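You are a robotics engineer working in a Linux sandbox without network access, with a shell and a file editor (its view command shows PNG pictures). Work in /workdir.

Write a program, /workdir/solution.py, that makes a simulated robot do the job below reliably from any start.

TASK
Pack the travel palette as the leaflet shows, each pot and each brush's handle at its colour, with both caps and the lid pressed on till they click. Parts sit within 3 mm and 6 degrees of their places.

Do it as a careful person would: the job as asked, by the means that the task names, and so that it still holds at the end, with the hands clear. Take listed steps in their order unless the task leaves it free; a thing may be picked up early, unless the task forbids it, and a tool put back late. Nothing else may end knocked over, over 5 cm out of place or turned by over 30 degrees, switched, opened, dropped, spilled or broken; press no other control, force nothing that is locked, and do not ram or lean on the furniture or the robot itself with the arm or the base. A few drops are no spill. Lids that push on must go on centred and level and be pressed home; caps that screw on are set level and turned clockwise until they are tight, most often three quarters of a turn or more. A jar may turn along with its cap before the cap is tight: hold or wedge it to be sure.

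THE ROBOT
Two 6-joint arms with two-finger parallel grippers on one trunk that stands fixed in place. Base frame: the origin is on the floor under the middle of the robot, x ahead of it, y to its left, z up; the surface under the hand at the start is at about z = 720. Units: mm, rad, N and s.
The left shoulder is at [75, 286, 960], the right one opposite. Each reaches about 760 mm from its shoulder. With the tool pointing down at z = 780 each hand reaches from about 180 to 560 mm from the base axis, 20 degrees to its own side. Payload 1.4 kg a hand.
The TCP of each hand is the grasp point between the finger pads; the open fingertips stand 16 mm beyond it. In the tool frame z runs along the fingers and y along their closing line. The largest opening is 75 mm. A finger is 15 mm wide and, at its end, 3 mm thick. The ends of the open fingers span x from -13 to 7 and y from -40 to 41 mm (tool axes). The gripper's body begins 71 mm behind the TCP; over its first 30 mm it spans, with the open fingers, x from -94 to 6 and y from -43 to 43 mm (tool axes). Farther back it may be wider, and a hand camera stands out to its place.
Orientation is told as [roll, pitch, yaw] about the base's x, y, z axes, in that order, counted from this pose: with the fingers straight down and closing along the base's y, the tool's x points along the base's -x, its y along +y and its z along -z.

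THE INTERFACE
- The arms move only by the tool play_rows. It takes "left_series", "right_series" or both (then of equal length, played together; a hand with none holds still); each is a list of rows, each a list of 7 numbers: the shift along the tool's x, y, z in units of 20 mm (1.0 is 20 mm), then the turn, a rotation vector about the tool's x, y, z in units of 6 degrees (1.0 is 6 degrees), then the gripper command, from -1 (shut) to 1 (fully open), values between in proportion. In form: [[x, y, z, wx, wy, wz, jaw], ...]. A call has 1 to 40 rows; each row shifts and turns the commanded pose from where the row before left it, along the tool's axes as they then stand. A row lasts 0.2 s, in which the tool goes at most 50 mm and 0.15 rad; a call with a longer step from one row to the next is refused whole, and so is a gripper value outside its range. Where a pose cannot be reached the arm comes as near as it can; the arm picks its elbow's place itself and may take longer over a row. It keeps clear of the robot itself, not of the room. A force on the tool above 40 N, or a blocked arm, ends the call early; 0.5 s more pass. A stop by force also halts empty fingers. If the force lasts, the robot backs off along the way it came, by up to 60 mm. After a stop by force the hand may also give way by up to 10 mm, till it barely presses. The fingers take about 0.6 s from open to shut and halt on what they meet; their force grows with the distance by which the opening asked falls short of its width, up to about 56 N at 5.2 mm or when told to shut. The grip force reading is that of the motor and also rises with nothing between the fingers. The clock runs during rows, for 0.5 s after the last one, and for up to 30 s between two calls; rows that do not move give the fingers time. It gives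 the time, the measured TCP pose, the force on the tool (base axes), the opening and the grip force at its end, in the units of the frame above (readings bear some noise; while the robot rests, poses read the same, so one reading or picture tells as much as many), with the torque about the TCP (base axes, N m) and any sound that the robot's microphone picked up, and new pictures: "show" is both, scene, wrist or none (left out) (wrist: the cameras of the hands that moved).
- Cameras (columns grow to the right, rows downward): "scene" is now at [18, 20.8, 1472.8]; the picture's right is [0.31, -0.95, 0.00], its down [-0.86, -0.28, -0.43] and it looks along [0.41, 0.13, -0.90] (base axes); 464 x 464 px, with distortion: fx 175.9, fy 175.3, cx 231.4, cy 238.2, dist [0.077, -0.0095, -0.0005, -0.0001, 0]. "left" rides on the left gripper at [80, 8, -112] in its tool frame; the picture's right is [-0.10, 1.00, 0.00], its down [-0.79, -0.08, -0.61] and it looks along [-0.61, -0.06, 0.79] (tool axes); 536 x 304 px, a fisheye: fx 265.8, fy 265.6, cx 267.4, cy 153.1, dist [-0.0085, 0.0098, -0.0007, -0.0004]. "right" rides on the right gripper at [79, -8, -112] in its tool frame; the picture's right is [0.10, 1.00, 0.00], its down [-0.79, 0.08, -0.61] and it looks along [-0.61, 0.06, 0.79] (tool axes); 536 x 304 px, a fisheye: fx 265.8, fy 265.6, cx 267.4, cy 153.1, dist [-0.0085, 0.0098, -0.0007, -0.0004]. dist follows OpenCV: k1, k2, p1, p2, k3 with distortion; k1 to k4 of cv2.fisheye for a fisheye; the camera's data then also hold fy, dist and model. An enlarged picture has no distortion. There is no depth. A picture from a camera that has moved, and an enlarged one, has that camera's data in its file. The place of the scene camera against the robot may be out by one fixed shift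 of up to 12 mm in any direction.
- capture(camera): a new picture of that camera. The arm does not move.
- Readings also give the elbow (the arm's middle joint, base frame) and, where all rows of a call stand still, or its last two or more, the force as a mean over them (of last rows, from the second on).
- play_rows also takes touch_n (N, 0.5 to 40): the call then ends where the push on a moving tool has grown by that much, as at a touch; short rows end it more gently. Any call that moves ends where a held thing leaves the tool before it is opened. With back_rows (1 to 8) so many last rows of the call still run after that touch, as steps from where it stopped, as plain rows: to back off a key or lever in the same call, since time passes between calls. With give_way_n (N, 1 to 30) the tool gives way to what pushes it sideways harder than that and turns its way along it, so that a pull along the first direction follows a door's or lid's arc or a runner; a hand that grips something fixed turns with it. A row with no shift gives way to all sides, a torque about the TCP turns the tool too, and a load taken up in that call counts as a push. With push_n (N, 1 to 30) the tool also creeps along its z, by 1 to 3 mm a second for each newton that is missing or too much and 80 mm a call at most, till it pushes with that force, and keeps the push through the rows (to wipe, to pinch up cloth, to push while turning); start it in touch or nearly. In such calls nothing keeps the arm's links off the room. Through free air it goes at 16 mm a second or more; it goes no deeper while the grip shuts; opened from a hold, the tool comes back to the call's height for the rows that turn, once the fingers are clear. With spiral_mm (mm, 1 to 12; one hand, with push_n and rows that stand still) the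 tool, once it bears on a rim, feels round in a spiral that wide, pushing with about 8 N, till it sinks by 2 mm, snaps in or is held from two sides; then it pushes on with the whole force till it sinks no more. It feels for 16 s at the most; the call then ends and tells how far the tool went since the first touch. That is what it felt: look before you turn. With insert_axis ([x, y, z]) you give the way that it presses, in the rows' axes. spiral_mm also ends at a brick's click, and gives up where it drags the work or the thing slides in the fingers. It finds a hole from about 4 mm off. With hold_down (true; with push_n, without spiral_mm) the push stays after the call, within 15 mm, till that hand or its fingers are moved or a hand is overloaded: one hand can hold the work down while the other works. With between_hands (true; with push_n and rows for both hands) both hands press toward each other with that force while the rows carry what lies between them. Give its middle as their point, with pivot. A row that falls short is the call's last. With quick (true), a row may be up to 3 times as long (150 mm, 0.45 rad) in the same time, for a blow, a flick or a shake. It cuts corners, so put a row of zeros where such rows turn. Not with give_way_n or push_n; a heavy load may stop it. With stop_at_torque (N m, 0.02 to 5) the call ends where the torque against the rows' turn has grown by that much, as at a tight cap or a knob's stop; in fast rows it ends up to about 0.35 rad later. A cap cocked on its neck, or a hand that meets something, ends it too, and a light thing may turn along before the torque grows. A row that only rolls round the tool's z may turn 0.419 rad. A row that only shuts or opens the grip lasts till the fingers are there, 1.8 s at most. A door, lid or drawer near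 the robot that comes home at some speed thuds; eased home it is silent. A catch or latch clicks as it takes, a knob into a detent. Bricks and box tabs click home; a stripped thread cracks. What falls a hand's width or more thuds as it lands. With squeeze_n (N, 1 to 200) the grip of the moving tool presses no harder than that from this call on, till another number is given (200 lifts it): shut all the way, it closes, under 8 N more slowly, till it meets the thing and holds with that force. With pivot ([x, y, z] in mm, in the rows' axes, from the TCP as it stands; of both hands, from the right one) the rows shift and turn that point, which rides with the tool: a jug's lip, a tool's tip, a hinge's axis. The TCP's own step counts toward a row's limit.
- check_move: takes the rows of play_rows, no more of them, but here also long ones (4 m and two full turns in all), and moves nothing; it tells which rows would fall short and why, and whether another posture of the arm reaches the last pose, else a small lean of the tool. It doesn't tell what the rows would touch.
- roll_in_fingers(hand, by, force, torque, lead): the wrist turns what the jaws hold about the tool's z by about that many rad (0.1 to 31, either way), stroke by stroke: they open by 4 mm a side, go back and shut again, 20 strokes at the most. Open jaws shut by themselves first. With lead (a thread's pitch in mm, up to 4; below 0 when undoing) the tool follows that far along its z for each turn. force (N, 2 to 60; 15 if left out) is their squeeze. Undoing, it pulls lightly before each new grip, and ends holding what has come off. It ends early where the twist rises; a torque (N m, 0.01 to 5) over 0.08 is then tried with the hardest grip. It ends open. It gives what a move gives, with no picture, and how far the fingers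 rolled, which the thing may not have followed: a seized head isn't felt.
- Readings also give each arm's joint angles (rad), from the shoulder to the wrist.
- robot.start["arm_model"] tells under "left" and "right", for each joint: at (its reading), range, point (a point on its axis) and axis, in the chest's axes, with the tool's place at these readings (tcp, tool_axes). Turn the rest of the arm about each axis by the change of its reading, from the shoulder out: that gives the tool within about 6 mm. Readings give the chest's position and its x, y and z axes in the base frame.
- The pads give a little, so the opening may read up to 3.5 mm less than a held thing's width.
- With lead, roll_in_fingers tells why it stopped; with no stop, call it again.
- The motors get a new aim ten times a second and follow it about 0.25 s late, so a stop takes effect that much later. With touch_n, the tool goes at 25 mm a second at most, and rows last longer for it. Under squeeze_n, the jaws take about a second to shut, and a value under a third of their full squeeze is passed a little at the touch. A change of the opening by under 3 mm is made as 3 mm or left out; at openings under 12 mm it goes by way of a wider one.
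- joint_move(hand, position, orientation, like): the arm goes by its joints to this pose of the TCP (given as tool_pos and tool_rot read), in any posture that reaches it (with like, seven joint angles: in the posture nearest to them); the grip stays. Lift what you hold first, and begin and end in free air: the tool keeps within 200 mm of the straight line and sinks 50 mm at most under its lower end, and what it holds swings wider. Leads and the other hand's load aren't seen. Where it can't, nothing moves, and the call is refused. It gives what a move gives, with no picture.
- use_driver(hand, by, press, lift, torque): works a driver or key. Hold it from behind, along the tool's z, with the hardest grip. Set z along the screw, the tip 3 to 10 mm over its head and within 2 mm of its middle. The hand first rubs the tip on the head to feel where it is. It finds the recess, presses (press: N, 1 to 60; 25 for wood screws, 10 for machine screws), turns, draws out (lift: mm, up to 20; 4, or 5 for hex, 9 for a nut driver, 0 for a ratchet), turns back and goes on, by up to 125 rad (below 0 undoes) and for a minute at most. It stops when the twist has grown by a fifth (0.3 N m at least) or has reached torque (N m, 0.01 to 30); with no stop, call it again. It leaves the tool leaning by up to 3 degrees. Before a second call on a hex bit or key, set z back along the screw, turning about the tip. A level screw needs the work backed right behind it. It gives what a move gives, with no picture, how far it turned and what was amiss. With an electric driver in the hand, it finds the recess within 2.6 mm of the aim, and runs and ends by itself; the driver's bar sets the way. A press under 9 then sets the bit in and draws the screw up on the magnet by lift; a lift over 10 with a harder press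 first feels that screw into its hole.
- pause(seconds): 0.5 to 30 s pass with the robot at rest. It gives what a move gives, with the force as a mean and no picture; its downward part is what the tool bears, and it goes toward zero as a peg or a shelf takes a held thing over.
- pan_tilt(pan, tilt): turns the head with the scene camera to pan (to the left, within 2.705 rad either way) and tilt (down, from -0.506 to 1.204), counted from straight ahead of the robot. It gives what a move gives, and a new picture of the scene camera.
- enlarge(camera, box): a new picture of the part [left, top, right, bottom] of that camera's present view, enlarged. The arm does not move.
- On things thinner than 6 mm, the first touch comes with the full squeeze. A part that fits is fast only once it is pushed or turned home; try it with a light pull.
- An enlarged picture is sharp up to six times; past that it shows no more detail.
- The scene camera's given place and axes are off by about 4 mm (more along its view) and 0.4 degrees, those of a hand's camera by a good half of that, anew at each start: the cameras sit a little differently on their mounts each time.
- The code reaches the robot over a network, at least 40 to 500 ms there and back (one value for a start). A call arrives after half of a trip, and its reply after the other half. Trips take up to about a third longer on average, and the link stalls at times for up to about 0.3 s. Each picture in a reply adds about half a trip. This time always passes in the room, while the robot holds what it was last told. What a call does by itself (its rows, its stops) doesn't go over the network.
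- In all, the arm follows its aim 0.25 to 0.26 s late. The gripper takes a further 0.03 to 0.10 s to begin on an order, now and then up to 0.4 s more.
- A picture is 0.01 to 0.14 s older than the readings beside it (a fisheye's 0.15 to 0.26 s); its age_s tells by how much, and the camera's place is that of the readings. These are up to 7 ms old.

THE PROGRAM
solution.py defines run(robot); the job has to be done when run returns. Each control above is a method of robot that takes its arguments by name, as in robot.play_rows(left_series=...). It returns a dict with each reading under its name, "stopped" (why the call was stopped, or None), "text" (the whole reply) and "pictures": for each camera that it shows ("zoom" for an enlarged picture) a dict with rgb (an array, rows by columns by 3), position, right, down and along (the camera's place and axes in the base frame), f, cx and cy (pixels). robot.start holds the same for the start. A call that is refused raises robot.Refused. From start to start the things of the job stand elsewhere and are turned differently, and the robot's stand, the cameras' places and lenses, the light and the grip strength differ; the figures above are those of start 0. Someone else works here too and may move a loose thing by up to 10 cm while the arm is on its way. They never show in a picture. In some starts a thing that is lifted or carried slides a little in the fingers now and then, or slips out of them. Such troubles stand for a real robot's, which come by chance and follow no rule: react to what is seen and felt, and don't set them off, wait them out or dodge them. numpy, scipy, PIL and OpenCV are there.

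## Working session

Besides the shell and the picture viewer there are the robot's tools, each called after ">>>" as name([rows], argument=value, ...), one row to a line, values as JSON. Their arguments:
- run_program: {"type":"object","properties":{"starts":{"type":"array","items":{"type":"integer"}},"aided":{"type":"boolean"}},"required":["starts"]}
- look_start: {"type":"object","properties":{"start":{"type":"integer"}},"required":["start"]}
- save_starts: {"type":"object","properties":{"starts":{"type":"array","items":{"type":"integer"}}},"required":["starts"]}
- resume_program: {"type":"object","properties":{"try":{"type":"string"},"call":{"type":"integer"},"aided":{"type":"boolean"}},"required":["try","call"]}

Start 0 reads:
time_s: 0.0
left_tool_pos: [263.5, 66.0, 998.6]
left_tool_rot: [-0.011, 0.005, -0.004]
left_contact_force: [-0.1, 0.5, -0.2]
left_moment: [0.0, -0.06, -0.02]
left_opening: 75.0
left_grip_force: 0.2
left_joint angles: [0.752, 0.265, 0.0, 1.452, 1.422, 1.56, 0.749]
left_elbow: [125.1, 238.8, 1215.0]
right_tool_pos: [285.7, -172.8, 1000.1]
right_tool_rot: [0.007, 0.0, -0.002]
right_contact_force: [0.3, -0.2, -0.2]
right_moment: [-0.02, 0.03, -0.02]
right_opening: 75.0
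right_grip_force: 0.1
right_joint angles: [0.438, 0.098, 0.0, 1.644, 1.398, 1.566, 0.438]
right_elbow: [100.9, -281.1, 1222.9]
chest position: [0.0, -0.1, 960.1]
chest axes: [[1.0, 0.0, 0.0], [0.0, 1.0, 0.0], [0.0, 0.0, 1.0]]
head pan, tilt: [0.314, 1.122]
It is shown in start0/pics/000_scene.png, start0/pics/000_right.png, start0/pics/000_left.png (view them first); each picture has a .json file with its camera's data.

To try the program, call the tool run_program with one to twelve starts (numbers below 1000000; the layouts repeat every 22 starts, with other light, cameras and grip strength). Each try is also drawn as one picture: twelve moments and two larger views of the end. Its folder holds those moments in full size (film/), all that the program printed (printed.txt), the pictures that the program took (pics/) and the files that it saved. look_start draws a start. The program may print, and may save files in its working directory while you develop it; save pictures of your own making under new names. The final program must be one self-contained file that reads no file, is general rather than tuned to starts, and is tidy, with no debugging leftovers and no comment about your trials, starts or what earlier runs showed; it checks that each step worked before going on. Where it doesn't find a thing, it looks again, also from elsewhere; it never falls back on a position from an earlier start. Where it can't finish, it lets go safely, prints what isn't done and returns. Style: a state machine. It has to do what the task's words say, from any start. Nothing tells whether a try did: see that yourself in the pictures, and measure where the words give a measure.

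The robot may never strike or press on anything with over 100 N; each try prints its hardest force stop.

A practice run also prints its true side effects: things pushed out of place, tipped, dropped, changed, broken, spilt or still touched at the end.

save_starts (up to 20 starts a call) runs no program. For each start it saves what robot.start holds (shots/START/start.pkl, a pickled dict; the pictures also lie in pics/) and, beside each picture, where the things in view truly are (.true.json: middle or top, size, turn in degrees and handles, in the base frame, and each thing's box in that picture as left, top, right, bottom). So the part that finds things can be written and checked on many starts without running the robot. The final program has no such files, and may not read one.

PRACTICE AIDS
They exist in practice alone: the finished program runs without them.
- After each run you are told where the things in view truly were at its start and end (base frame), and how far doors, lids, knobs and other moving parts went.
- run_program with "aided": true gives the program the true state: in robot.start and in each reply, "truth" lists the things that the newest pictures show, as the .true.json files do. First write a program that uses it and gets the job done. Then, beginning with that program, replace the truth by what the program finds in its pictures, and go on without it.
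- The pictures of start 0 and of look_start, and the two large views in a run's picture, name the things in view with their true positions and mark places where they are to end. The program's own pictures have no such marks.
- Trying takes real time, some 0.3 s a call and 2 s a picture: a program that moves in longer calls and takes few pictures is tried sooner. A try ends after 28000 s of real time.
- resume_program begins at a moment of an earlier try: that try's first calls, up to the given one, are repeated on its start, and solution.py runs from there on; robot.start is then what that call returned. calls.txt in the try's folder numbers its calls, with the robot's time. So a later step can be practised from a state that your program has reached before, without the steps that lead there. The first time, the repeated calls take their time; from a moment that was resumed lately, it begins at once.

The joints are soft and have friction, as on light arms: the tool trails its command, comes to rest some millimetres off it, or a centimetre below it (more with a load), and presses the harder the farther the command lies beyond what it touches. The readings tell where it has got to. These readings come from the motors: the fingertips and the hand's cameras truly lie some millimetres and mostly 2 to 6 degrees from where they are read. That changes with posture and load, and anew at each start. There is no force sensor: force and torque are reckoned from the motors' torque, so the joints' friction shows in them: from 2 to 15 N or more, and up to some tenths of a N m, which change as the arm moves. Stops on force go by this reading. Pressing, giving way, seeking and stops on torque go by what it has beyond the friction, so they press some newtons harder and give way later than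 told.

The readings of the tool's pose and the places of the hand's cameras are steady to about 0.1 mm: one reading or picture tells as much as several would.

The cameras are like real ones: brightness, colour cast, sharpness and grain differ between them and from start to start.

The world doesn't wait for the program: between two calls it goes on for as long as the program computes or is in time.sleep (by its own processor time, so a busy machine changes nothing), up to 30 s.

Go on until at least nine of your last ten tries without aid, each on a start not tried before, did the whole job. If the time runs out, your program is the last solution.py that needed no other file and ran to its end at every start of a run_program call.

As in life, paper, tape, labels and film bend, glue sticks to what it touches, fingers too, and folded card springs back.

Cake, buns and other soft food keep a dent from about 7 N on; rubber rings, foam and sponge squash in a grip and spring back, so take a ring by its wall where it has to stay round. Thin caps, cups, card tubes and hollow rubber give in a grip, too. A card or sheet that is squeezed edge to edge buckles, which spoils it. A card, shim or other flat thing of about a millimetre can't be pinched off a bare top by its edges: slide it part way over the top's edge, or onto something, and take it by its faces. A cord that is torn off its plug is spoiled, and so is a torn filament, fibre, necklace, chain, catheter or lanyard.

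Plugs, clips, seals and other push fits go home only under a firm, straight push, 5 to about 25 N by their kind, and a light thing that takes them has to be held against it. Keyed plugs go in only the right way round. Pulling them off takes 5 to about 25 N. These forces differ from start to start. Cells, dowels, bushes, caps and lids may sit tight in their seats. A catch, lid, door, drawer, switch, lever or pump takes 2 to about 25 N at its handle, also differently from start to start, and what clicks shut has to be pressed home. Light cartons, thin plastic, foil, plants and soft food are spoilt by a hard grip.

```bash
cd /workdir; ls -laR . | head -50; for f in start0/pics/*.json; do echo $f; cat $f; echo; done; nproc; free -g; python3 -c "import cv2, scipy, numpy, sys; print(cv2.__version__, scipy.__version__, numpy.__version__, sys.version)"
```

```text
.:
total 16
drwxr-xr-x  4 agent agent 4096 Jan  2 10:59 .
drwxr-xr-x 22 root  root  4096 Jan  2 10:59 ..
drwxr-xr-x  2 agent agent 4096 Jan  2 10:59 pics
drwxr-xr-x  3 agent agent 4096 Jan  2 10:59 start0

./pics:
total 8
drwxr-xr-x 2 agent agent 4096 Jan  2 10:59 .
drwxr-xr-x 4 agent agent 4096 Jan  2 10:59 ..

./start0:
total 12
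drwxr-xr-x 3 agent agent 4096 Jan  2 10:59 .
drwxr-xr-x 4 agent agent 4096 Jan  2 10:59 ..
drwxr-xr-x 2 agent agent 4096 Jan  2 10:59 pics

./start0/pics:
total 772
drwxr-xr-x 2 agent agent   4096 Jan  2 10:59 .
drwxr-xr-x 3 agent agent   4096 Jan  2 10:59 ..
-rw-r--r-- 1 agent agent    275 Jan  1  1970 000_left.json
-rw-r--r-- 1 agent agent 216875 Jan  1  1970 000_left.png
-rw-r--r-- 1 agent agent    273 Jan  1  1970 000_right.json
-rw-r--r-- 1 agent agent 227375 Jan  1  1970 000_right.png
-rw-r--r-- 1 agent agent    271 Jan  1  1970 000_scene.json
-rw-r--r-- 1 agent agent 323124 Jan  1  1970 000_scene.png
start0/pics/000_left.json
{"position": [185.6, 75.3, 1109.6], "right": [0.1003, 0.9949, -0.0093], "down": [0.7893, -0.0739, 0.6095], "along": [0.6057, -0.0685, -0.7928], "f": 265.8, "cx": 267.4, "cy": 153.1, "fy": 265.6, "dist": [-0.0085, 0.0098, -0.0007, -0.0004], "model": "fisheye", "age_s": 0.179}
start0/pics/000_right.json
{"position": [206.8, -181.4, 1111.8], "right": [-0.0966, 0.9953, 0.0069], "down": [0.7867, 0.0721, 0.6131], "along": [0.6098, 0.0647, -0.79], "f": 265.8, "cx": 267.4, "cy": 153.1, "fy": 265.6, "dist": [-0.0085, 0.0098, -0.0007, -0.0004], "model": "fisheye", "age_s": 0.198}
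start0/pics/000_scene.json
{"position": [18.0, 20.8, 1472.8], "right": [0.3092, -0.951, 0.0], "down": [-0.8568, -0.2786, -0.4338], "along": [0.4126, 0.1341, -0.901], "f": 175.9, "cx": 231.4, "cy": 238.2, "fy": 175.3, "dist": [0.077, -0.0095, -0.0005, -0.0001, 0], "model": "radial", "age_s": 0.024}
2
               total        used        free      shared  buff/cache   available
Mem:               3           0           3           0           0           3
Swap:              0           0           0
4.12.0 1.16.1 2.3.5 3.13.15 (main, Aug  5 2026, 12:25:43) [GCC 15.3.0]
```

View /workdir/start0/pics/000_scene.png

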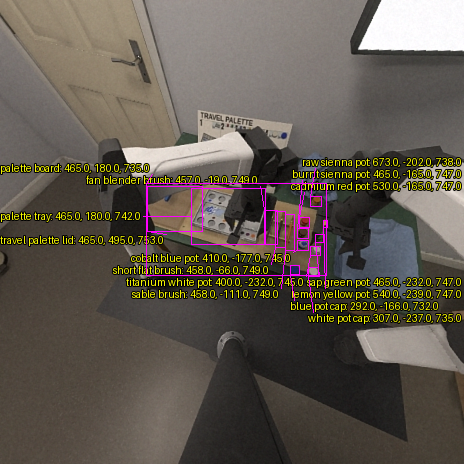

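View /workdir/start0/pics/000_right.png

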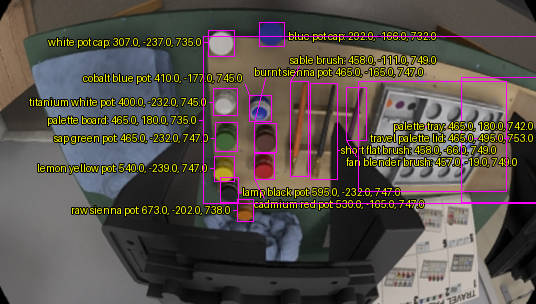

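View /workdir/start0/pics/000_left.png

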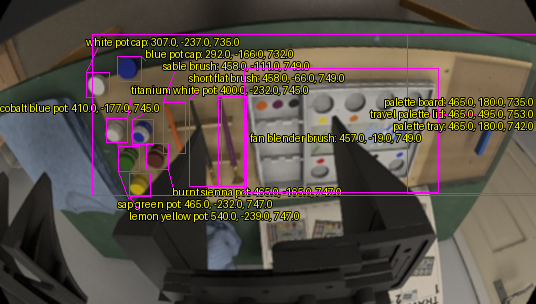

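>>> save_starts(starts=[0,1,2,3,4,5,6,7,8,9,10,11,12,13,14,15,16,17,18,19])

```text
shots/0: start.pkl, pics/000_scene.true.json, pics/000_right.true.json, pics/000_left.true.json
shots/1: start.pkl, pics/000_scene.true.json, pics/000_right.true.json, pics/000_left.true.json
shots/2: start.pkl, pics/000_scene.true.json, pics/000_right.true.json, pics/000_left.true.json
shots/3: start.pkl, pics/000_scene.true.json, pics/000_right.true.json, pics/000_left.true.json
shots/4: start.pkl, pics/000_scene.true.json, pics/000_right.true.json, pics/000_left.true.json
shots/5: start.pkl, pics/000_scene.true.json, pics/000_right.true.json, pics/000_left.true.json
shots/6: start.pkl, pics/000_scene.true.json, pics/000_right.true.json, pics/000_left.true.json
shots/7: start.pkl, pics/000_scene.true.json, pics/000_right.true.json, pics/000_left.true.json
shots/8: start.pkl, pics/000_scene.true.json, pics/000_right.true.json, pics/000_left.true.json
shots/9: start.pkl, pics/000_scene.true.json, pics/000_right.true.json, pics/000_left.true.json
shots/10: start.pkl, pics/000_scene.true.json, pics/000_right.true.json, pics/000_left.true.json
shots/11: start.pkl, pics/000_scene.true.json, pics/000_right.true.json, pics/000_left.true.json
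shots/12: start.pkl, pics/000_scene.true.json, pics/000_right.true.json, pics/000_left.true.json
shots/13: start.pkl, pics/000_scene.true.json, pics/000_right.true.json, pics/000_left.true.json
shots/14: start.pkl, pics/000_scene.true.json, pics/000_right.true.json, pics/000_left.true.json
shots/15: start.pkl, pics/000_scene.true.json, pics/000_right.true.json, pics/000_left.true.json
shots/16: start.pkl, pics/000_scene.true.json, pics/000_right.true.json, pics/000_left.true.json
shots/17: start.pkl, pics/000_scene.true.json, pics/000_right.true.json, pics/000_left.true.json
shots/18: start.pkl, pics/000_scene.true.json, pics/000_right.true.json, pics/000_left.true.json
shots/19: start.pkl, pics/000_scene.true.json, pics/000_right.true.json, pics/000_left.true.json
```

>>> look_start(start=1)

```text
time_s: 0.0
left_tool_pos: [273.0, 10.1, 947.7]
left_tool_rot: [0.0, -0.005, -0.004]
left_contact_force: [-0.2, -0.1, 0.1]
left_moment: [-0.02, -0.02, 0.02]
left_opening: 75.0
left_grip_force: 0.0
left_joint angles: [0.848, 0.45, 0.0, 1.398, 1.29, 1.574, 0.843]
left_elbow: [148.9, 199.1, 1198.0]
right_tool_pos: [273.1, -283.0, 997.1]
right_tool_rot: [0.002, 0.006, 0.0]
right_contact_force: [0.1, -0.5, 0.2]
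right_moment: [0.02, 0.0, 0.05]
right_opening: 75.0
right_grip_force: 0.1
right_joint angles: [0.063, -0.049, 0.0, 1.806, 1.389, 1.567, 0.063]
right_elbow: [67.2, -299.9, 1224.0]
chest position: [0.1, -0.2, 960.0]
chest axes: [[1.0, 0.0, 0.0], [0.0, 1.0, 0.0], [0.0, 0.0, 1.0]]
head pan, tilt: [0.225, 1.007]
pictures: runs/002_start1/pics/000_scene.png, runs/002_start1/pics/000_right.png, runs/002_start1/pics/000_left.png
```

```bash
cd /workdir; ls -R shots/0; cat shots/0/pics/000_scene.true.json | python3 -m json.tool | python3 -c "
import sys,json
d=json.load(sys.stdin)
print(type(d))
for x in (d if isinstance(d,list) else d.items()): print(x)
"; python3 -c "
import pickle
d=pickle.load(open('shots/0/start.pkl','rb'))
for k,v in d.items():
    if k=='pictures':
        for c,p in v.items(): print(c,{a:(b.shape if a=='rgb' else b) for a,b in p.items()})
    else: print(k,repr(v))
"
```

```text
shots/0:
pics
start.pkl

shots/0/pics:
000_left.json
000_left.png
000_left.true.json
000_right.json
000_right.png
000_right.true.json
000_scene.json
000_scene.png
000_scene.true.json
<class 'dict'>
('time_s', 0.0)
('things', [{'name': 'cobalt blue pot', 'centre': [410.0, -177.0, 745.0], 'size': [34.0, 34.0, 33.0], 'yaw': -118.0, 'tilt': 0, 'foot_top_z': [729.0, 762.0], 'box': [297, 240, 308, 250]}, {'name': 'lamp black pot', 'centre': [595.0, -232.0, 747.0], 'size': [35.0, 35.0, 37.0], 'yaw': -90.0, 'tilt': 0, 'foot_top_z': [729.0, 766.0]}, {'name': 'sap green pot', 'centre': [465.0, -232.0, 747.0], 'size': [35.0, 35.0, 37.0], 'yaw': -90.0, 'tilt': 0, 'foot_top_z': [729.0, 766.0], 'box': [315, 234, 324, 242]}, {'name': 'cadmium red pot', 'centre': [530.0, -165.0, 747.0], 'size': [35.0, 35.0, 37.0], 'yaw': -90.0, 'tilt': 0, 'foot_top_z': [729.0, 766.0], 'box': [299, 217, 309, 227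]}, {'name': 'titanium white pot', 'centre': [400.0, -232.0, 745.0], 'size': [34.0, 34.0, 33.0], 'yaw': -90.0, 'tilt': 0, 'foot_top_z': [729.0, 762.0], 'box': [310, 246, 320, 255]}, {'name': 'burnt sienna pot', 'centre': [465.0, -165.0, 747.0], 'size': [35.0, 35.0, 37.0], 'yaw': -90.0, 'tilt': 0, 'foot_top_z': [729.0, 766.0], 'box': [297, 228, 308, 238]}, {'name': 'raw sienna pot', 'centre': [673.0, -202.0, 738.0], 'size': [35.0, 35.0, 37.0], 'yaw': -172.0, 'tilt': 0, 'foot_top_z': [720.0, 757.0], 'box': [310, 196, 321, 206]}, {'name': 'lemon yellow pot', 'centre': [540.0, -239.0, 747.0], 'size': [35.0, 35.0, 37.0], 'yaw': -73.0, 'tilt': 0, 'foot_top_z': [729.0, 766.0], 'box': [323, 220, 327, 227]}, {'name': 'short flat brush', 'centre': [458.0, -66.0, 749.0], 'size': [14.0, 11.0, 195.0], 'yaw': -90.0, 'tilt': 90, 'foot_top_z': [742.0, 756.0], 'box': [275, 211, 285, 247]}, {'name': 'fan blender brush', 'centre': [457.0, -19.0, 749.0], 'size': [31.0, 11.0, 195.0], 'yaw': -90.0, 'tilt': 90, 'foot_top_z': [740.0, 757.0], 'box': [264, 210, 277, 244]}, {'name': 'sable brush', 'centre': [458.0, -111.0, 749.0], 'size': [11.0, 11.0, 195.0], 'yaw': -90.0, 'tilt': 90, 'foot_top_z': [742.0, 755.0], 'box': [285, 214, 294, 250]}, {'name': 'blue pot cap', 'centre': [292.0, -166.0, 732.0], 'size': [35.0, 35.0, 12.0], 'yaw': 1.0, 'tilt': 22, 'foot_top_z': [720.0, 744.0], 'box': [290, 265, 299, 274]}, {'name': 'white pot cap', 'centre': [307.0, -237.0, 735.0], 'size': [35.0, 35.0, 12.0], 'yaw': 139.0, 'tilt': 0, 'foot_top_z': [729.0, 741.0], 'box': [308, 267, 318, 276]}, {'name': 'travel palette lid', 'centre': [465.0, 495.0, 753.0], 'size': [318.0, 223.0, 48.0], 'yaw': 0.0, 'tilt': 0, 'foot_top_z': [729.0, 777.0], 'box': [147, 186, 202, 231]}, {'name': 'palette tray', 'centre': [465.0,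 180.0, 742.0], 'size': [318.0, 223.0, 26.0], 'yaw': -90.0, 'tilt': 0, 'foot_top_z': [729.0, 755.0], 'box': [191, 188, 265, 244]}, {'name': 'palette board', 'centre': [465.0, 180.0, 735.0], 'size': [880.0, 330.0, 30.0], 'yaw': -90.0, 'tilt': 0, 'foot_top_z': [720.0, 750.0], 'box': [146, 183, 326, 275]}])
stopped None
text 'time_s: 0.0\nleft_tool_pos: [263.5, 66.0, 998.6]\nleft_tool_rot: [-0.011, 0.005, -0.004]\nleft_contact_force: [-0.1, 0.5, -0.2]\nleft_moment: [0.0, -0.06, -0.02]\nleft_opening: 75.0\nleft_grip_force: 0.2\nleft_joint angles: [0.752, 0.265, 0.0, 1.452, 1.422, 1.56, 0.749]\nleft_elbow: [125.1, 238.8, 1215.0]\nright_tool_pos: [285.7, -172.8, 1000.1]\nright_tool_rot: [0.007, 0.0, -0.002]\nright_contact_force: [0.3, -0.2, -0.2]\nright_moment: [-0.02, 0.03, -0.02]\nright_opening: 75.0\nright_grip_force: 0.1\nright_joint angles: [0.438, 0.098, 0.0, 1.644, 1.398, 1.566, 0.438]\nright_elbow: [100.9, -281.1, 1222.9]\nchest position: [0.0, -0.1, 960.1]\nchest axes: [[1.0, 0.0, 0.0], [0.0, 1.0, 0.0], [0.0, 0.0, 1.0]]\nhead pan, tilt: [0.314, 1.122]'
time_s 0.0
left_tool_pos [263.5, 66.0, 998.6]
left_tool_rot [-0.011, 0.005, -0.004]
left_contact_force [-0.1, 0.5, -0.2]
left_moment [0.0, -0.06, -0.02]
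left_opening 75.0
left_grip_force 0.2
left_joint angles [0.752, 0.265, 0.0, 1.452, 1.422, 1.56, 0.749]
left_elbow [125.1, 238.8, 1215.0]
right_tool_pos [285.7, -172.8, 1000.1]
right_tool_rot [0.007, 0.0, -0.002]
right_contact_force [0.3, -0.2, -0.2]
right_moment [-0.02, 0.03, -0.02]
right_opening 75.0
right_grip_force 0.1
right_joint angles [0.438, 0.098, 0.0, 1.644, 1.398, 1.566, 0.438]
right_elbow [100.9, -281.1, 1222.9]
chest position [0.0, -0.1, 960.1]
chest axes [[1.0, 0.0, 0.0], [0.0, 1.0, 0.0], [0.0, 0.0, 1.0]]
head pan, tilt [0.314, 1.122]
scene {'position': array([  18. ,   20.8, 1472.8]), 'right': array([ 0.3092, -0.951 ,  0.    ]), 'down': array([-0.8568, -0.2786, -0.4338]), 'along': array([ 0.4126,  0.1341, -0.901 ]), 'f': 175.9, 'cx': 231.4, 'cy': 238.2, 'fy': 175.3, 'dist': array([ 0.077 , -0.0095, -0.0005, -0.0001,  0.    ]), 'model': 'radial', 'age_s': 0.024, 'rgb': (464, 464, 3)}
right {'position': array([ 206.8, -181.4, 1111.8]), 'right': array([-0.0966,  0.9953,  0.0069]), 'down': array([0.7867, 0.0721, 0.6131]), 'along': array([ 0.6098,  0.0647, -0.79  ]), 'f': 265.8, 'cx': 267.4, 'cy': 153.1, 'fy': 265.6, 'dist': array([-0.0085,  0.0098, -0.0007, -0.0004]), 'model': 'fisheye', 'age_s': 0.198, 'rgb': (304, 536, 3)}
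left {'position': array([ 185.6,   75.3, 1109.6]), 'right': array([ 0.1003,  0.9949, -0.0093]), 'down': array([ 0.7893, -0.0739,  0.6095]), 'along': array([ 0.6057, -0.0685, -0.7928]), 'f': 265.8, 'cx': 267.4, 'cy': 153.1, 'fy': 265.6, 'dist': array([-0.0085,  0.0098, -0.0007, -0.0004]), 'model': 'fisheye', 'age_s': 0.179, 'rgb': (304, 536, 3)}
arm_model {'left': {'at': [0.75241, 0.26459, 0.0, 1.45176, 1.42209, 1.56032, 0.74962], 'range': [[-2.58309, 3.01942], [-1.53589, 2.05949], [0.0, 0.0], [0.03491, 3.05433], [-1.53589, 1.53589], [0.03491, 3.10669], [-2.05949, 2.05949]], 'point': [[60.0, 300.0, -40.9], [74.6, 286.3, 0.0], [74.6, 286.3, 0.0], [125.0, 239.1, 254.8], [308.3, 67.5, 278.6], [337.3, 40.4, 204.7], [308.3, 67.0, 169.3]], 'axis': [[0.0, 0.0, -1.0], [0.6834, 0.73, 0.0], [0.0, 0.0, 0.0], [0.6834, 0.73, 0.0], [0.6834, 0.73, 0.0], [0.73, -0.6834, 0.003], [0.005, 0.0097, 0.9999]], 'slides': [False, False, False, False, False, False, False], 'tcp': [263.7, 65.9, 38.5], 'tool_axes': [[-1.0, 0.003, 0.005], [0.0029, 1.0, -0.0097], [-0.005, -0.0097, -0.9999]]}, 'right': {'at': [0.43755, 0.09791, 0.0, 1.64358, 1.39731, 1.56504, 0.4386], 'range': [[-2.58309, 3.01942], [-1.53589, 2.05949], [0.0, 0.0], [0.03491, 3.05433], [-1.53589, 1.53589], [0.03491, 3.10669], [-2.05949, 2.05949]], 'point': [[60.0, -300.0, -40.9], [78.1, -291.5, 0.0], [78.1, -291.5, 0.0], [101.5, -280.6, 262.7], [329.4, -173.9, 280.2], [365.4, -157.1, 206.3], [329.6, -173.6, 170.9]], 'axis': [[0.0, 0.0, 1.0], [-0.4238, 0.9058, 0.0], [0.0, 0.0, 0.0], [-0.4238, 0.9058, 0.0], [-0.4238, 0.9058, 0.0], [-0.9058, -0.4238, -0.0027], [0.0, 0.0064, -1.0]], 'slides': [False, False, False, False, False, False, False], 'tcp': [285.6, -172.7, 39.9], 'tool_axes': [[-1.0, 0.0009, 0.0], [0.001, 1.0, 0.0064], [0.0, 0.0064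, -1.0]]}}
```

View /workdir/runs/002_start1/pics/000_scene.png

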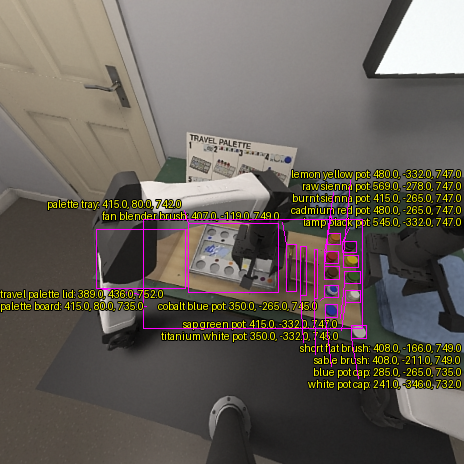

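```bash
cd /workdir; cat > tab.py <<'E'
import json,pickle,sys
for s in range(20):
    th={}
    for c in ['scene','left','right']:
        d=json.load(open(f'shots/{s}/pics/000_{c}.true.json'))
        for t in d['things']: th[t['name']]=t
        extra=[k for k in d if k not in('things','time_s')]
    st=pickle.load(open(f'shots/{s}/start.pkl','rb'))
    b=th['palette tray']
    print('==',s,extra,'tray',b['centre'],b['yaw'],'L',st['left_tool_pos'],'R',st['right_tool_pos'],st['head pan, tilt'],st['chest position'])
    for n in sorted(th):
        t=th[n]; c=t['centre']
        print('   %-20s'%n,[c[0]-b['centre'][0],c[1]-b['centre'][1],c[2]],t['yaw'],t['tilt'],t['size'],{k:v for k,v in t.items() if k not in('name','centre','yaw','tilt','size','box','foot_top_z')} or '')
E
python3 tab.py | head -190
```

```text
== 0 [] tray [465.0, 180.0, 742.0] -90.0 L [263.5, 66.0, 998.6] R [285.7, -172.8, 1000.1] [0.314, 1.122] [0.0, -0.1, 960.1]
   blue pot cap         [-173.0, -346.0, 732.0] 1.0 22 [35.0, 35.0, 12.0] 
   burnt sienna pot     [0.0, -345.0, 747.0] -90.0 0 [35.0, 35.0, 37.0] 
   cadmium red pot      [65.0, -345.0, 747.0] -90.0 0 [35.0, 35.0, 37.0] 
   cobalt blue pot      [-55.0, -357.0, 745.0] -118.0 0 [34.0, 34.0, 33.0] 
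   fan blender brush    [-8.0, -199.0, 749.0] -90.0 90 [31.0, 11.0, 195.0] 
   lamp black pot       [130.0, -412.0, 747.0] -90.0 0 [35.0, 35.0, 37.0] 
   lemon yellow pot     [75.0, -419.0, 747.0] -73.0 0 [35.0, 35.0, 37.0] 
   palette board        [0.0, 0.0, 735.0] -90.0 0 [880.0, 330.0, 30.0] 
   palette tray         [0.0, 0.0, 742.0] -90.0 0 [318.0, 223.0, 26.0] 
   raw sienna pot       [208.0, -382.0, 738.0] -172.0 0 [35.0, 35.0, 37.0] 
   sable brush          [-7.0, -291.0, 749.0] -90.0 90 [11.0, 11.0, 195.0] 
   sap green pot        [0.0, -412.0, 747.0] -90.0 0 [35.0, 35.0, 37.0] 
   short flat brush     [-7.0, -246.0, 749.0] -90.0 90 [14.0, 11.0, 195.0] 
   titanium white pot   [-65.0, -412.0, 745.0] -90.0 0 [34.0, 34.0, 33.0] 
   travel palette lid   [0.0, 315.0, 753.0] 0.0 0 [318.0, 223.0, 48.0] 
   white pot cap        [-158.0, -417.0, 735.0] 139.0 0 [35.0, 35.0, 12.0] 
== 1 [] tray [415.0, 80.0, 742.0] -90.0 L [273.0, 10.1, 947.7] R [273.1, -283.0, 997.1] [0.225, 1.007] [0.1, -0.2, 960.0]
   blue pot cap         [-130.0, -345.0, 735.0] -90.0 0 [35.0, 35.0, 12.0] 
   burnt sienna pot     [0.0, -345.0, 747.0] -90.0 0 [35.0, 35.0, 37.0] 
   cadmium red pot      [65.0, -345.0, 747.0] -90.0 0 [35.0, 35.0, 37.0] 
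   cobalt blue pot      [-65.0, -345.0, 745.0] -90.0 0 [34.0, 34.0, 33.0] 
   fan blender brush    [-8.0, -199.0, 749.0] -90.0 90 [31.0, 11.0, 195.0] 
   lamp black pot       [130.0, -412.0, 747.0] -90.0 0 [35.0, 35.0, 37.0] 
   lemon yellow pot     [65.0, -412.0, 747.0] -90.0 0 [35.0, 35.0, 37.0] 
   palette board        [0.0, 0.0, 735.0] -90.0 0 [880.0, 330.0, 30.0] 
   palette tray         [0.0, 0.0, 742.0] -90.0 0 [318.0, 223.0, 26.0] 
   raw sienna pot       [154.0, -358.0, 747.0] -173.0 0 [35.0, 35.0, 37.0] 
   sable brush          [-7.0, -291.0, 749.0] -90.0 90 [11.0, 11.0, 195.0] 
   sap green pot        [0.0, -412.0, 747.0] -90.0 0 [35.0, 35.0, 37.0] 
   short flat brush     [-7.0, -246.0, 749.0] -90.0 90 [14.0, 11.0, 195.0] 
   titanium white pot   [-65.0, -412.0, 745.0] -90.0 0 [34.0, 34.0, 33.0] 
   travel palette lid   [-26.0, 356.0, 752.0] -4.0 3 [318.0, 223.0, 48.0] 
   white pot cap        [-174.0, -426.0, 732.0] -152.0 22 [35.0, 35.0, 12.0] 
== 2 [] tray [415.0, 130.0, 742.0] -90.0 L [272.2, 22.5, 978.7] R [334.8, -270.2, 995.0] [0.253, 1.119] [-0.1, -0.1, 960.0]
   blue pot cap         [-121.0, -352.0, 735.0] 16.0 0 [35.0, 35.0, 12.0] 
   burnt sienna pot     [0.0, -345.0, 747.0] -90.0 0 [35.0, 35.0, 37.0] 
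   cadmium red pot      [65.0, -345.0, 747.0] -90.0 0 [35.0, 35.0, 37.0] 
   cobalt blue pot      [-65.0, -345.0, 745.0] -90.0 0 [34.0, 34.0, 33.0] 
   fan blender brush    [-8.0, -199.0, 749.0] -90.0 90 [31.0, 11.0, 195.0] 
   lamp black pot       [151.0, -427.0, 747.0] -17.0 0 [35.0, 35.0, 37.0] 
   lemon yellow pot     [65.0, -412.0, 747.0] -90.0 0 [35.0, 35.0, 37.0] 
   palette board        [0.0, 0.0, 735.0] -90.0 0 [880.0, 330.0, 30.0] 
   palette tray         [0.0, 0.0, 742.0] -90.0 0 [318.0, 223.0, 26.0] 
   raw sienna pot       [130.0, -345.0, 747.0] -90.0 0 [35.0, 35.0, 37.0] 
   sable brush          [-7.0, -291.0, 749.0] -90.0 90 [11.0, 11.0, 195.0] 
   sap green pot        [-11.0, -424.0, 747.0] -44.0 0 [35.0, 35.0, 37.0] 
   short flat brush     [-7.0, -246.0, 749.0] -90.0 90 [14.0, 11.0, 195.0] 
   titanium white pot   [-89.0, -424.0, 745.0] -57.0 0 [34.0, 34.0, 33.0] 
   travel palette lid   [0.0, 315.0, 753.0] 0.0 0 [318.0, 223.0, 48.0] 
   white pot cap        [-170.0, -423.0, 733.0] 123.0 27 [35.0, 35.0, 12.0] 
== 3 [] tray [465.0, 130.0, 742.0] -90.0 L [268.3, 53.6, 990.7] R [320.6, -229.2, 947.2] [0.232, 1.105] [0.1, 0.1, 959.9]
   blue pot cap         [-172.0, -346.0, 732.0] 19.0 24 [35.0, 35.0, 12.0] 
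   burnt sienna pot     [0.0, -345.0, 747.0] -90.0 0 [35.0, 35.0, 37.0] 
   cadmium red pot      [65.0, -345.0, 747.0] -90.0 0 [35.0, 35.0, 37.0] 
   cobalt blue pot      [-65.0, -345.0, 745.0] -90.0 0 [34.0, 34.0, 33.0] 
   fan blender brush    [-8.0, -199.0, 749.0] -90.0 90 [31.0, 11.0, 195.0] 
   lamp black pot       [130.0, -412.0, 747.0] -90.0 0 [35.0, 35.0, 37.0] 
   lemon yellow pot     [65.0, -412.0, 747.0] -90.0 0 [35.0, 35.0, 37.0] 
   palette board        [0.0, 0.0, 735.0] -90.0 0 [880.0, 330.0, 30.0] 
   palette tray         [0.0, 0.0, 742.0] -90.0 0 [318.0, 223.0, 26.0] 
   raw sienna pot       [131.0, -324.0, 747.0] -86.0 0 [35.0, 35.0, 37.0] 
   sable brush          [-7.0, -291.0, 749.0] -90.0 90 [11.0, 11.0, 195.0] 
   sap green pot        [0.0, -412.0, 747.0] -90.0 0 [35.0, 35.0, 37.0] 
   short flat brush     [-7.0, -246.0, 749.0] -90.0 90 [14.0, 11.0, 195.0] 
   titanium white pot   [-77.0, -429.0, 745.0] 87.0 0 [34.0, 34.0, 33.0] 
   travel palette lid   [0.0, 315.0, 753.0] 0.0 0 [318.0, 223.0, 48.0] 
   white pot cap        [-130.0, -412.0, 735.0] -90.0 0 [35.0, 35.0, 12.0] 
== 4 [] tray [515.0, 230.0, 742.0] -90.0 L [317.3, 102.8, 947.5] R [359.6, -162.6, 947.1] [0.162, 0.88] [0.0, -0.1, 960.0]
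   blue pot cap         [-149.0, -329.0, 735.0] 30.0 0 [35.0, 35.0, 12.0] 
   burnt sienna pot     [0.0, -345.0, 747.0] -90.0 0 [35.0, 35.0, 37.0] 
   cadmium red pot      [65.0, -345.0, 747.0] -90.0 0 [35.0, 35.0, 37.0] 
   cobalt blue pot      [-65.0, -345.0, 745.0] -90.0 0 [34.0, 34.0, 33.0] 
   fan blender brush    [-8.0, -199.0, 749.0] -90.0 90 [31.0, 11.0, 195.0] 
   lamp black pot       [130.0, -412.0, 747.0] -90.0 0 [35.0, 35.0, 37.0] 
   lemon yellow pot     [65.0, -412.0, 747.0] -90.0 0 [35.0, 35.0, 37.0] 
   palette board        [0.0, 0.0, 735.0] -90.0 0 [880.0, 330.0, 30.0] 
   palette tray         [0.0, 0.0, 742.0] -90.0 0 [318.0, 223.0, 26.0] 
   raw sienna pot       [199.0, -315.0, 738.0] -163.0 0 [35.0, 35.0, 37.0] 
   sable brush          [-7.0, -291.0, 749.0] -90.0 90 [11.0, 11.0, 195.0] 
   sap green pot        [0.0, -412.0, 747.0] -90.0 0 [35.0, 35.0, 37.0] 
   short flat brush     [-7.0, -246.0, 749.0] -90.0 90 [14.0, 11.0, 195.0] 
   titanium white pot   [-48.0, -426.0, 745.0] 86.0 0 [34.0, 34.0, 33.0] 
   travel palette lid   [0.0, 315.0, 753.0] 0.0 0 [318.0, 223.0, 48.0] 
   white pot cap        [-160.0, -435.0, 732.0] -13.0 24 [35.0, 35.0, 12.0] 
== 5 [] tray [415.0, 80.0, 742.0] -90.0 L [272.5, -17.4, 948.0] R [293.5, -323.2, 1016.5] [0.176, 1.103] [0.1, 0.1, 960.1]
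   blue pot cap         [-149.0, -322.0, 735.0] 147.0 0 [35.0, 35.0, 12.0] 
   burnt sienna pot     [0.0, -345.0, 747.0] -90.0 0 [35.0, 35.0, 37.0] 
   cadmium red pot      [65.0, -345.0, 747.0] -90.0 0 [35.0, 35.0, 37.0] 
   cobalt blue pot      [-68.0, -358.0, 745.0] 93.0 0 [34.0, 34.0, 33.0] 
   fan blender brush    [-8.0, -199.0, 749.0] -90.0 90 [31.0, 11.0, 195.0] 
   lamp black pot       [211.0, -434.0, 737.0] 84.0 89 [35.0, 35.0, 37.0] 
   lemon yellow pot     [65.0, -412.0, 747.0] -90.0 0 [35.0, 35.0, 37.0] 
   palette board        [0.0, 0.0, 735.0] -90.0 0 [880.0, 330.0, 30.0] 
   palette tray         [0.0, 0.0, 742.0] -90.0 0 [318.0, 223.0, 26.0] 
   raw sienna pot       [202.0, -344.0, 738.0] -120.0 0 [35.0, 35.0, 37.0] 
   sable brush          [-7.0, -291.0, 749.0] -90.0 90 [11.0, 11.0, 195.0] 
   sap green pot        [0.0, -412.0, 747.0] -90.0 0 [35.0, 35.0, 37.0] 
   short flat brush     [-7.0, -246.0, 749.0] -90.0 90 [14.0, 11.0, 195.0] 
   titanium white pot   [-65.0, -412.0, 745.0] -90.0 0 [34.0, 34.0, 33.0] 
   travel palette lid   [0.0, 315.0, 753.0] 0.0 0 [318.0, 223.0, 48.0] 
   white pot cap        [-130.0, -412.0, 735.0] -90.0 0 [35.0, 35.0, 12.0] 
== 6 [] tray [465.0, 230.0, 742.0] -90.0 L [267.1, 61.7, 992.2] R [302.4, -140.4, 987.7] [0.251, 1.087] [0.1, -0.0, 960.1]
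   blue pot cap         [-130.0, -345.0, 735.0] -90.0 0 [35.0, 35.0, 12.0] 
   burnt sienna pot     [0.0, -345.0, 747.0] -90.0 0 [35.0, 35.0, 37.0] 
   cadmium red pot      [80.0, -358.0, 747.0] 2.0 0 [35.0, 35.0, 37.0] 
   cobalt blue pot      [-65.0, -345.0, 745.0] -90.0 0 [34.0, 34.0, 33.0] 
   fan blender brush    [-8.0, -199.0, 749.0] -90.0 90 [31.0, 11.0, 195.0] 
   lamp black pot       [154.0, -420.0, 747.0] 147.0 0 [35.0, 35.0, 37.0] 
   lemon yellow pot     [65.0, -412.0, 747.0] -90.0 0 [35.0, 35.0, 37.0] 
   palette board        [0.0, 0.0, 735.0] -90.0 0 [880.0, 330.0, 30.0] 
   palette tray         [0.0, 0.0, 742.0] -90.0 0 [318.0, 223.0, 26.0] 
   raw sienna pot       [206.0, -355.0, 737.0] 80.0 89 [35.0, 35.0, 37.0] 
   sable brush          [-7.0, -291.0, 749.0] -90.0 90 [11.0, 11.0, 195.0] 
   sap green pot        [0.0, -412.0, 747.0] -90.0 0 [35.0, 35.0, 37.0] 
   short flat brush     [-7.0, -246.0, 749.0] -90.0 90 [14.0, 11.0, 195.0] 
   titanium white pot   [-65.0, -412.0, 745.0] -90.0 0 [34.0, 34.0, 33.0] 
   travel palette lid   [0.0, 315.0, 753.0] 0.0 0 [318.0, 223.0, 48.0] 
   white pot cap        [-130.0, -412.0, 735.0] -90.0 0 [35.0, 35.0, 12.0] 
== 7 [] tray [415.0, 280.0, 742.0] -90.0 L [307.8, 128.7, 980.0] R [314.7, -110.4, 947.4] [0.387, 1.089] [-0.1, 0.2, 960.1]
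   blue pot cap         [-148.0, -310.0, 735.0] -136.0 0 [35.0, 35.0, 12.0] 
   burnt sienna pot     [0.0, -345.0, 747.0] -90.0 0 [35.0, 35.0, 37.0] 
   cadmium red pot      [65.0, -345.0, 747.0] -90.0 0 [35.0, 35.0, 37.0] 
   cobalt blue pot      [-65.0, -345.0, 745.0] -90.0 0 [34.0, 34.0, 33.0] 
   fan blender brush    [-8.0, -199.0, 749.0] -90.0 90 [31.0, 11.0, 195.0] 
   lamp black pot       [130.0, -412.0, 747.0] -90.0 0 [35.0, 35.0, 37.0] 
   lemon yellow pot     [65.0, -412.0, 747.0] -90.0 0 [35.0, 35.0, 37.0] 
   palette board        [0.0, 0.0, 735.0] -90.0 0 [880.0, 330.0, 30.0] 
   palette tray         [0.0, 0.0, 742.0] -90.0 0 [318.0, 223.0, 26.0] 
   raw sienna pot       [145.0, -326.0, 747.0] -37.0 0 [35.0, 35.0, 37.0] 
   sable brush          [-7.0, -291.0, 749.0] -90.0 90 [11.0, 11.0, 195.0] 
   sap green pot        [0.0, -412.0, 747.0] -90.0 0 [35.0, 35.0, 37.0] 
   short flat brush     [-8.0, -246.0, 749.0] -90.0 90 [14.0, 11.0, 195.0] 
   titanium white pot   [-65.0, -412.0, 745.0] -90.0 0 [34.0, 34.0, 33.0] 
   travel palette lid   [0.0, 315.0, 753.0] 0.0 0 [318.0, 223.0, 48.0] 
   white pot cap        [-152.0, -439.0, 733.0] -88.0 29 [35.0, 35.0, 12.0] 
== 8 [] tray [465.0, 280.0, 742.0] -90.0 L [302.7, 140.9, 1018.7] R [313.2, -112.6, 984.4] [0.351, 1.094] [-0.1, -0.0, 960.0]
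   blue pot cap         [-150.0, -347.0, 735.0] 119.0 0 [35.0, 35.0, 12.0] 
   burnt sienna pot     [0.0, -345.0, 747.0] -90.0 0 [35.0, 35.0, 37.0] 
   cadmium red pot      [65.0, -345.0, 747.0] -90.0 0 [35.0, 35.0, 37.0] 
   cobalt blue pot      [-65.0, -345.0, 745.0] -90.0 0 [34.0, 34.0, 33.0] 
   fan blender brush    [-8.0, -199.0, 749.0] -90.0 90 [31.0, 11.0, 195.0] 
   lamp black pot       [130.0, -412.0, 747.0] -90.0 0 [35.0, 35.0, 37.0] 
   lemon yellow pot     [65.0, -412.0, 747.0] -90.0 0 [35.0, 35.0, 37.0] 
   palette board        [0.0, 0.0, 735.0] -90.0 0 [880.0, 330.0, 30.0] 
   palette tray         [0.0, 0.0, 742.0] -90.0 0 [318.0, 223.0, 26.0] 
   raw sienna pot       [157.0, -320.0, 747.0] -165.0 0 [35.0, 35.0, 37.0] 
   sable brush          [-7.0, -291.0, 749.0] -90.0 90 [11.0, 11.0, 195.0] 
   sap green pot        [0.0, -412.0, 747.0] -90.0 0 [35.0, 35.0, 37.0] 
   short flat brush     [-7.0, -246.0, 749.0] -90.0 90 [14.0, 11.0, 195.0] 
   titanium white pot   [-65.0, -412.0, 745.0] -90.0 0 [34.0, 34.0, 33.0] 
   travel palette lid   [0.0, 315.0, 753.0] 0.0 0 [318.0, 223.0, 48.0] 
   white pot cap        [-116.0, -423.0, 735.0] -9.0 0 [35.0, 35.0, 12.0] 
== 9 [] tray [415.0, 130.0, 742.0] -90.0 L [269.7, 45.9, 947.7] R [327.0, -262.4, 1024.8] [0.239, 1.143] [-0.0, 0.1, 959.9]
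   blue pot cap         [-130.0, -345.0, 735.0] -90.0 0 [35.0, 35.0, 12.0] 
   burnt sienna pot     [49.0, -344.0, 747.0] -135.0 0 [35.0, 35.0, 37.0] 
   cadmium red pot      [125.0, -335.0, 747.0] -80.0 0 [35.0, 35.0, 37.0] 
   cobalt blue pot      [-65.0, -345.0, 745.0] -90.0 0 [34.0, 34.0, 33.0] 
   fan blender brush    [-8.0, -199.0, 749.0] -90.0 90 [31.0, 11.0, 195.0] 
   lamp black pot       [150.0, -415.0, 747.0] -36.0 0 [35.0, 35.0, 37.0] 
   lemon yellow pot     [90.0, -419.0, 747.0] -74.0 0 [35.0, 35.0, 37.0] 
   palette board        [0.0, 0.0, 735.0] -90.0 0 [880.0, 330.0, 30.0] 
   palette tray         [0.0, 0.0, 742.0] -90.0 0 [318.0, 223.0, 26.0] 
   raw sienna pot       [196.0, -344.0, 738.0] 77.0 0 [35.0, 35.0, 37.0] 
   sable brush          [-7.0, -291.0, 749.0] -90.0 90 [11.0, 11.0, 195.0] 
   sap green pot        [-1.0, -425.0, 747.0] -52.0 0 [35.0, 35.0, 37.0] 
   short flat brush     [-7.0, -246.0, 749.0] -90.0 90 [14.0, 11.0, 195.0] 
   titanium white pot   [-65.0, -412.0, 745.0] -90.0 0 [34.0, 34.0, 33.0] 
   travel palette lid   [0.0, 315.0, 753.0] 0.0 0 [318.0, 223.0, 48.0] 
   white pot cap        [-130.0, -412.0, 735.0] -90.0 0 [35.0, 35.0, 12.0] 
== 10 [] tray [515.0, 80.0, 742.0] -90.0 L [272.2, 12.3, 948.0] R [273.0, -283.2, 1001.4] [0.143, 0.986] [0.1, 0.0, 960.0]
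   blue pot cap         [-157.0, -355.0, 735.0] -31.0 0 [35.0, 35.0, 12.0] 
   burnt sienna pot     [0.0, -345.0, 747.0] -90.0 0 [35.0, 35.0, 37.0] 
   cadmium red pot      [64.0, -331.0, 747.0] 79.0 0 [35.0, 35.0, 37.0] 
   cobalt blue pot      [-91.0, -339.0, 745.0] 54.0 0 [34.0, 34.0, 33.0] 
   fan blender brush    [-8.0, -199.0, 749.0] -90.0 90 [31.0, 11.0, 195.0] 
   lamp black pot       [130.0, -412.0, 747.0] -90.0 0 [35.0, 35.0, 37.0] 
   lemon yellow pot     [65.0, -412.0, 747.0] -90.0 0 [35.0, 35.0, 37.0] 
   palette board        [0.0, 0.0, 735.0] -90.0 0 [880.0, 330.0, 30.0] 
   palette tray         [0.0, 0.0, 742.0] -90.0 0 [318.0, 223.0, 26.0] 
   raw sienna pot       [205.0, -323.0, 738.0] -87.0 0 [35.0, 35.0, 37.0] 
   sable brush          [-7.0, -291.0, 749.0] -90.0 90 [11.0, 11.0, 195.0] 
   sap green pot        [0.0, -412.0, 747.0] -90.0 0 [35.0, 35.0, 37.0] 
   short flat brush     [-7.0, -246.0, 749.0] -90.0 90 [14.0, 11.0, 195.0] 
   titanium white pot   [-53.0, -422.0, 745.0] -122.0 0 [34.0, 34.0, 33.0] 
   travel palette lid   [0.0, 315.0, 753.0] 0.0 0 [318.0, 223.0, 48.0] 
   white pot cap        [-130.0, -412.0, 735.0] -90.0 0 [35.0, 35.0, 12.0] 
== 11 [] tray [365.0, 230.0, 742.0] -90.0 L [264.3, 61.6, 994.7] R [295.0, -156.7, 998.7] [0.248, 1.096] [-0.0, -0.0, 960.0]
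   blue pot cap         [-171.0, -351.0, 733.0] -93.0 26 [35.0, 35.0, 12.0] 
   burnt sienna pot     [0.0, -345.0, 747.0] -90.0 0 [35.0, 35.0, 37.0] Traceback (most recent call last):
  File "/workdir/tab.py", line 9, in <module>
    b=th['palette tray']
      ~~^^^^^^^^^^^^^^^^
KeyError: 'palette tray'
```

```bash
cd /workdir; python3 -c "
import cv2,numpy as np
ims=[cv2.imread(f'shots/{s}/pics/000_scene.png')[90:330,90:400] for s in range(20)]
g=np.vstack([np.hstack(ims[i*5:i*5+5]) for i in range(4)])
cv2.imwrite('pics/scenes.png',g)
a=cv2.imread('shots/0/pics/000_left.png');b=cv2.imread('shots/0/pics/000_right.png')
cv2.imwrite('pics/w0.png',cv2.resize(np.vstack([a,b]),None,fx=2.4,fy=2.4,interpolation=cv2.INTER_CUBIC))
"
```

```text
(no output)
```

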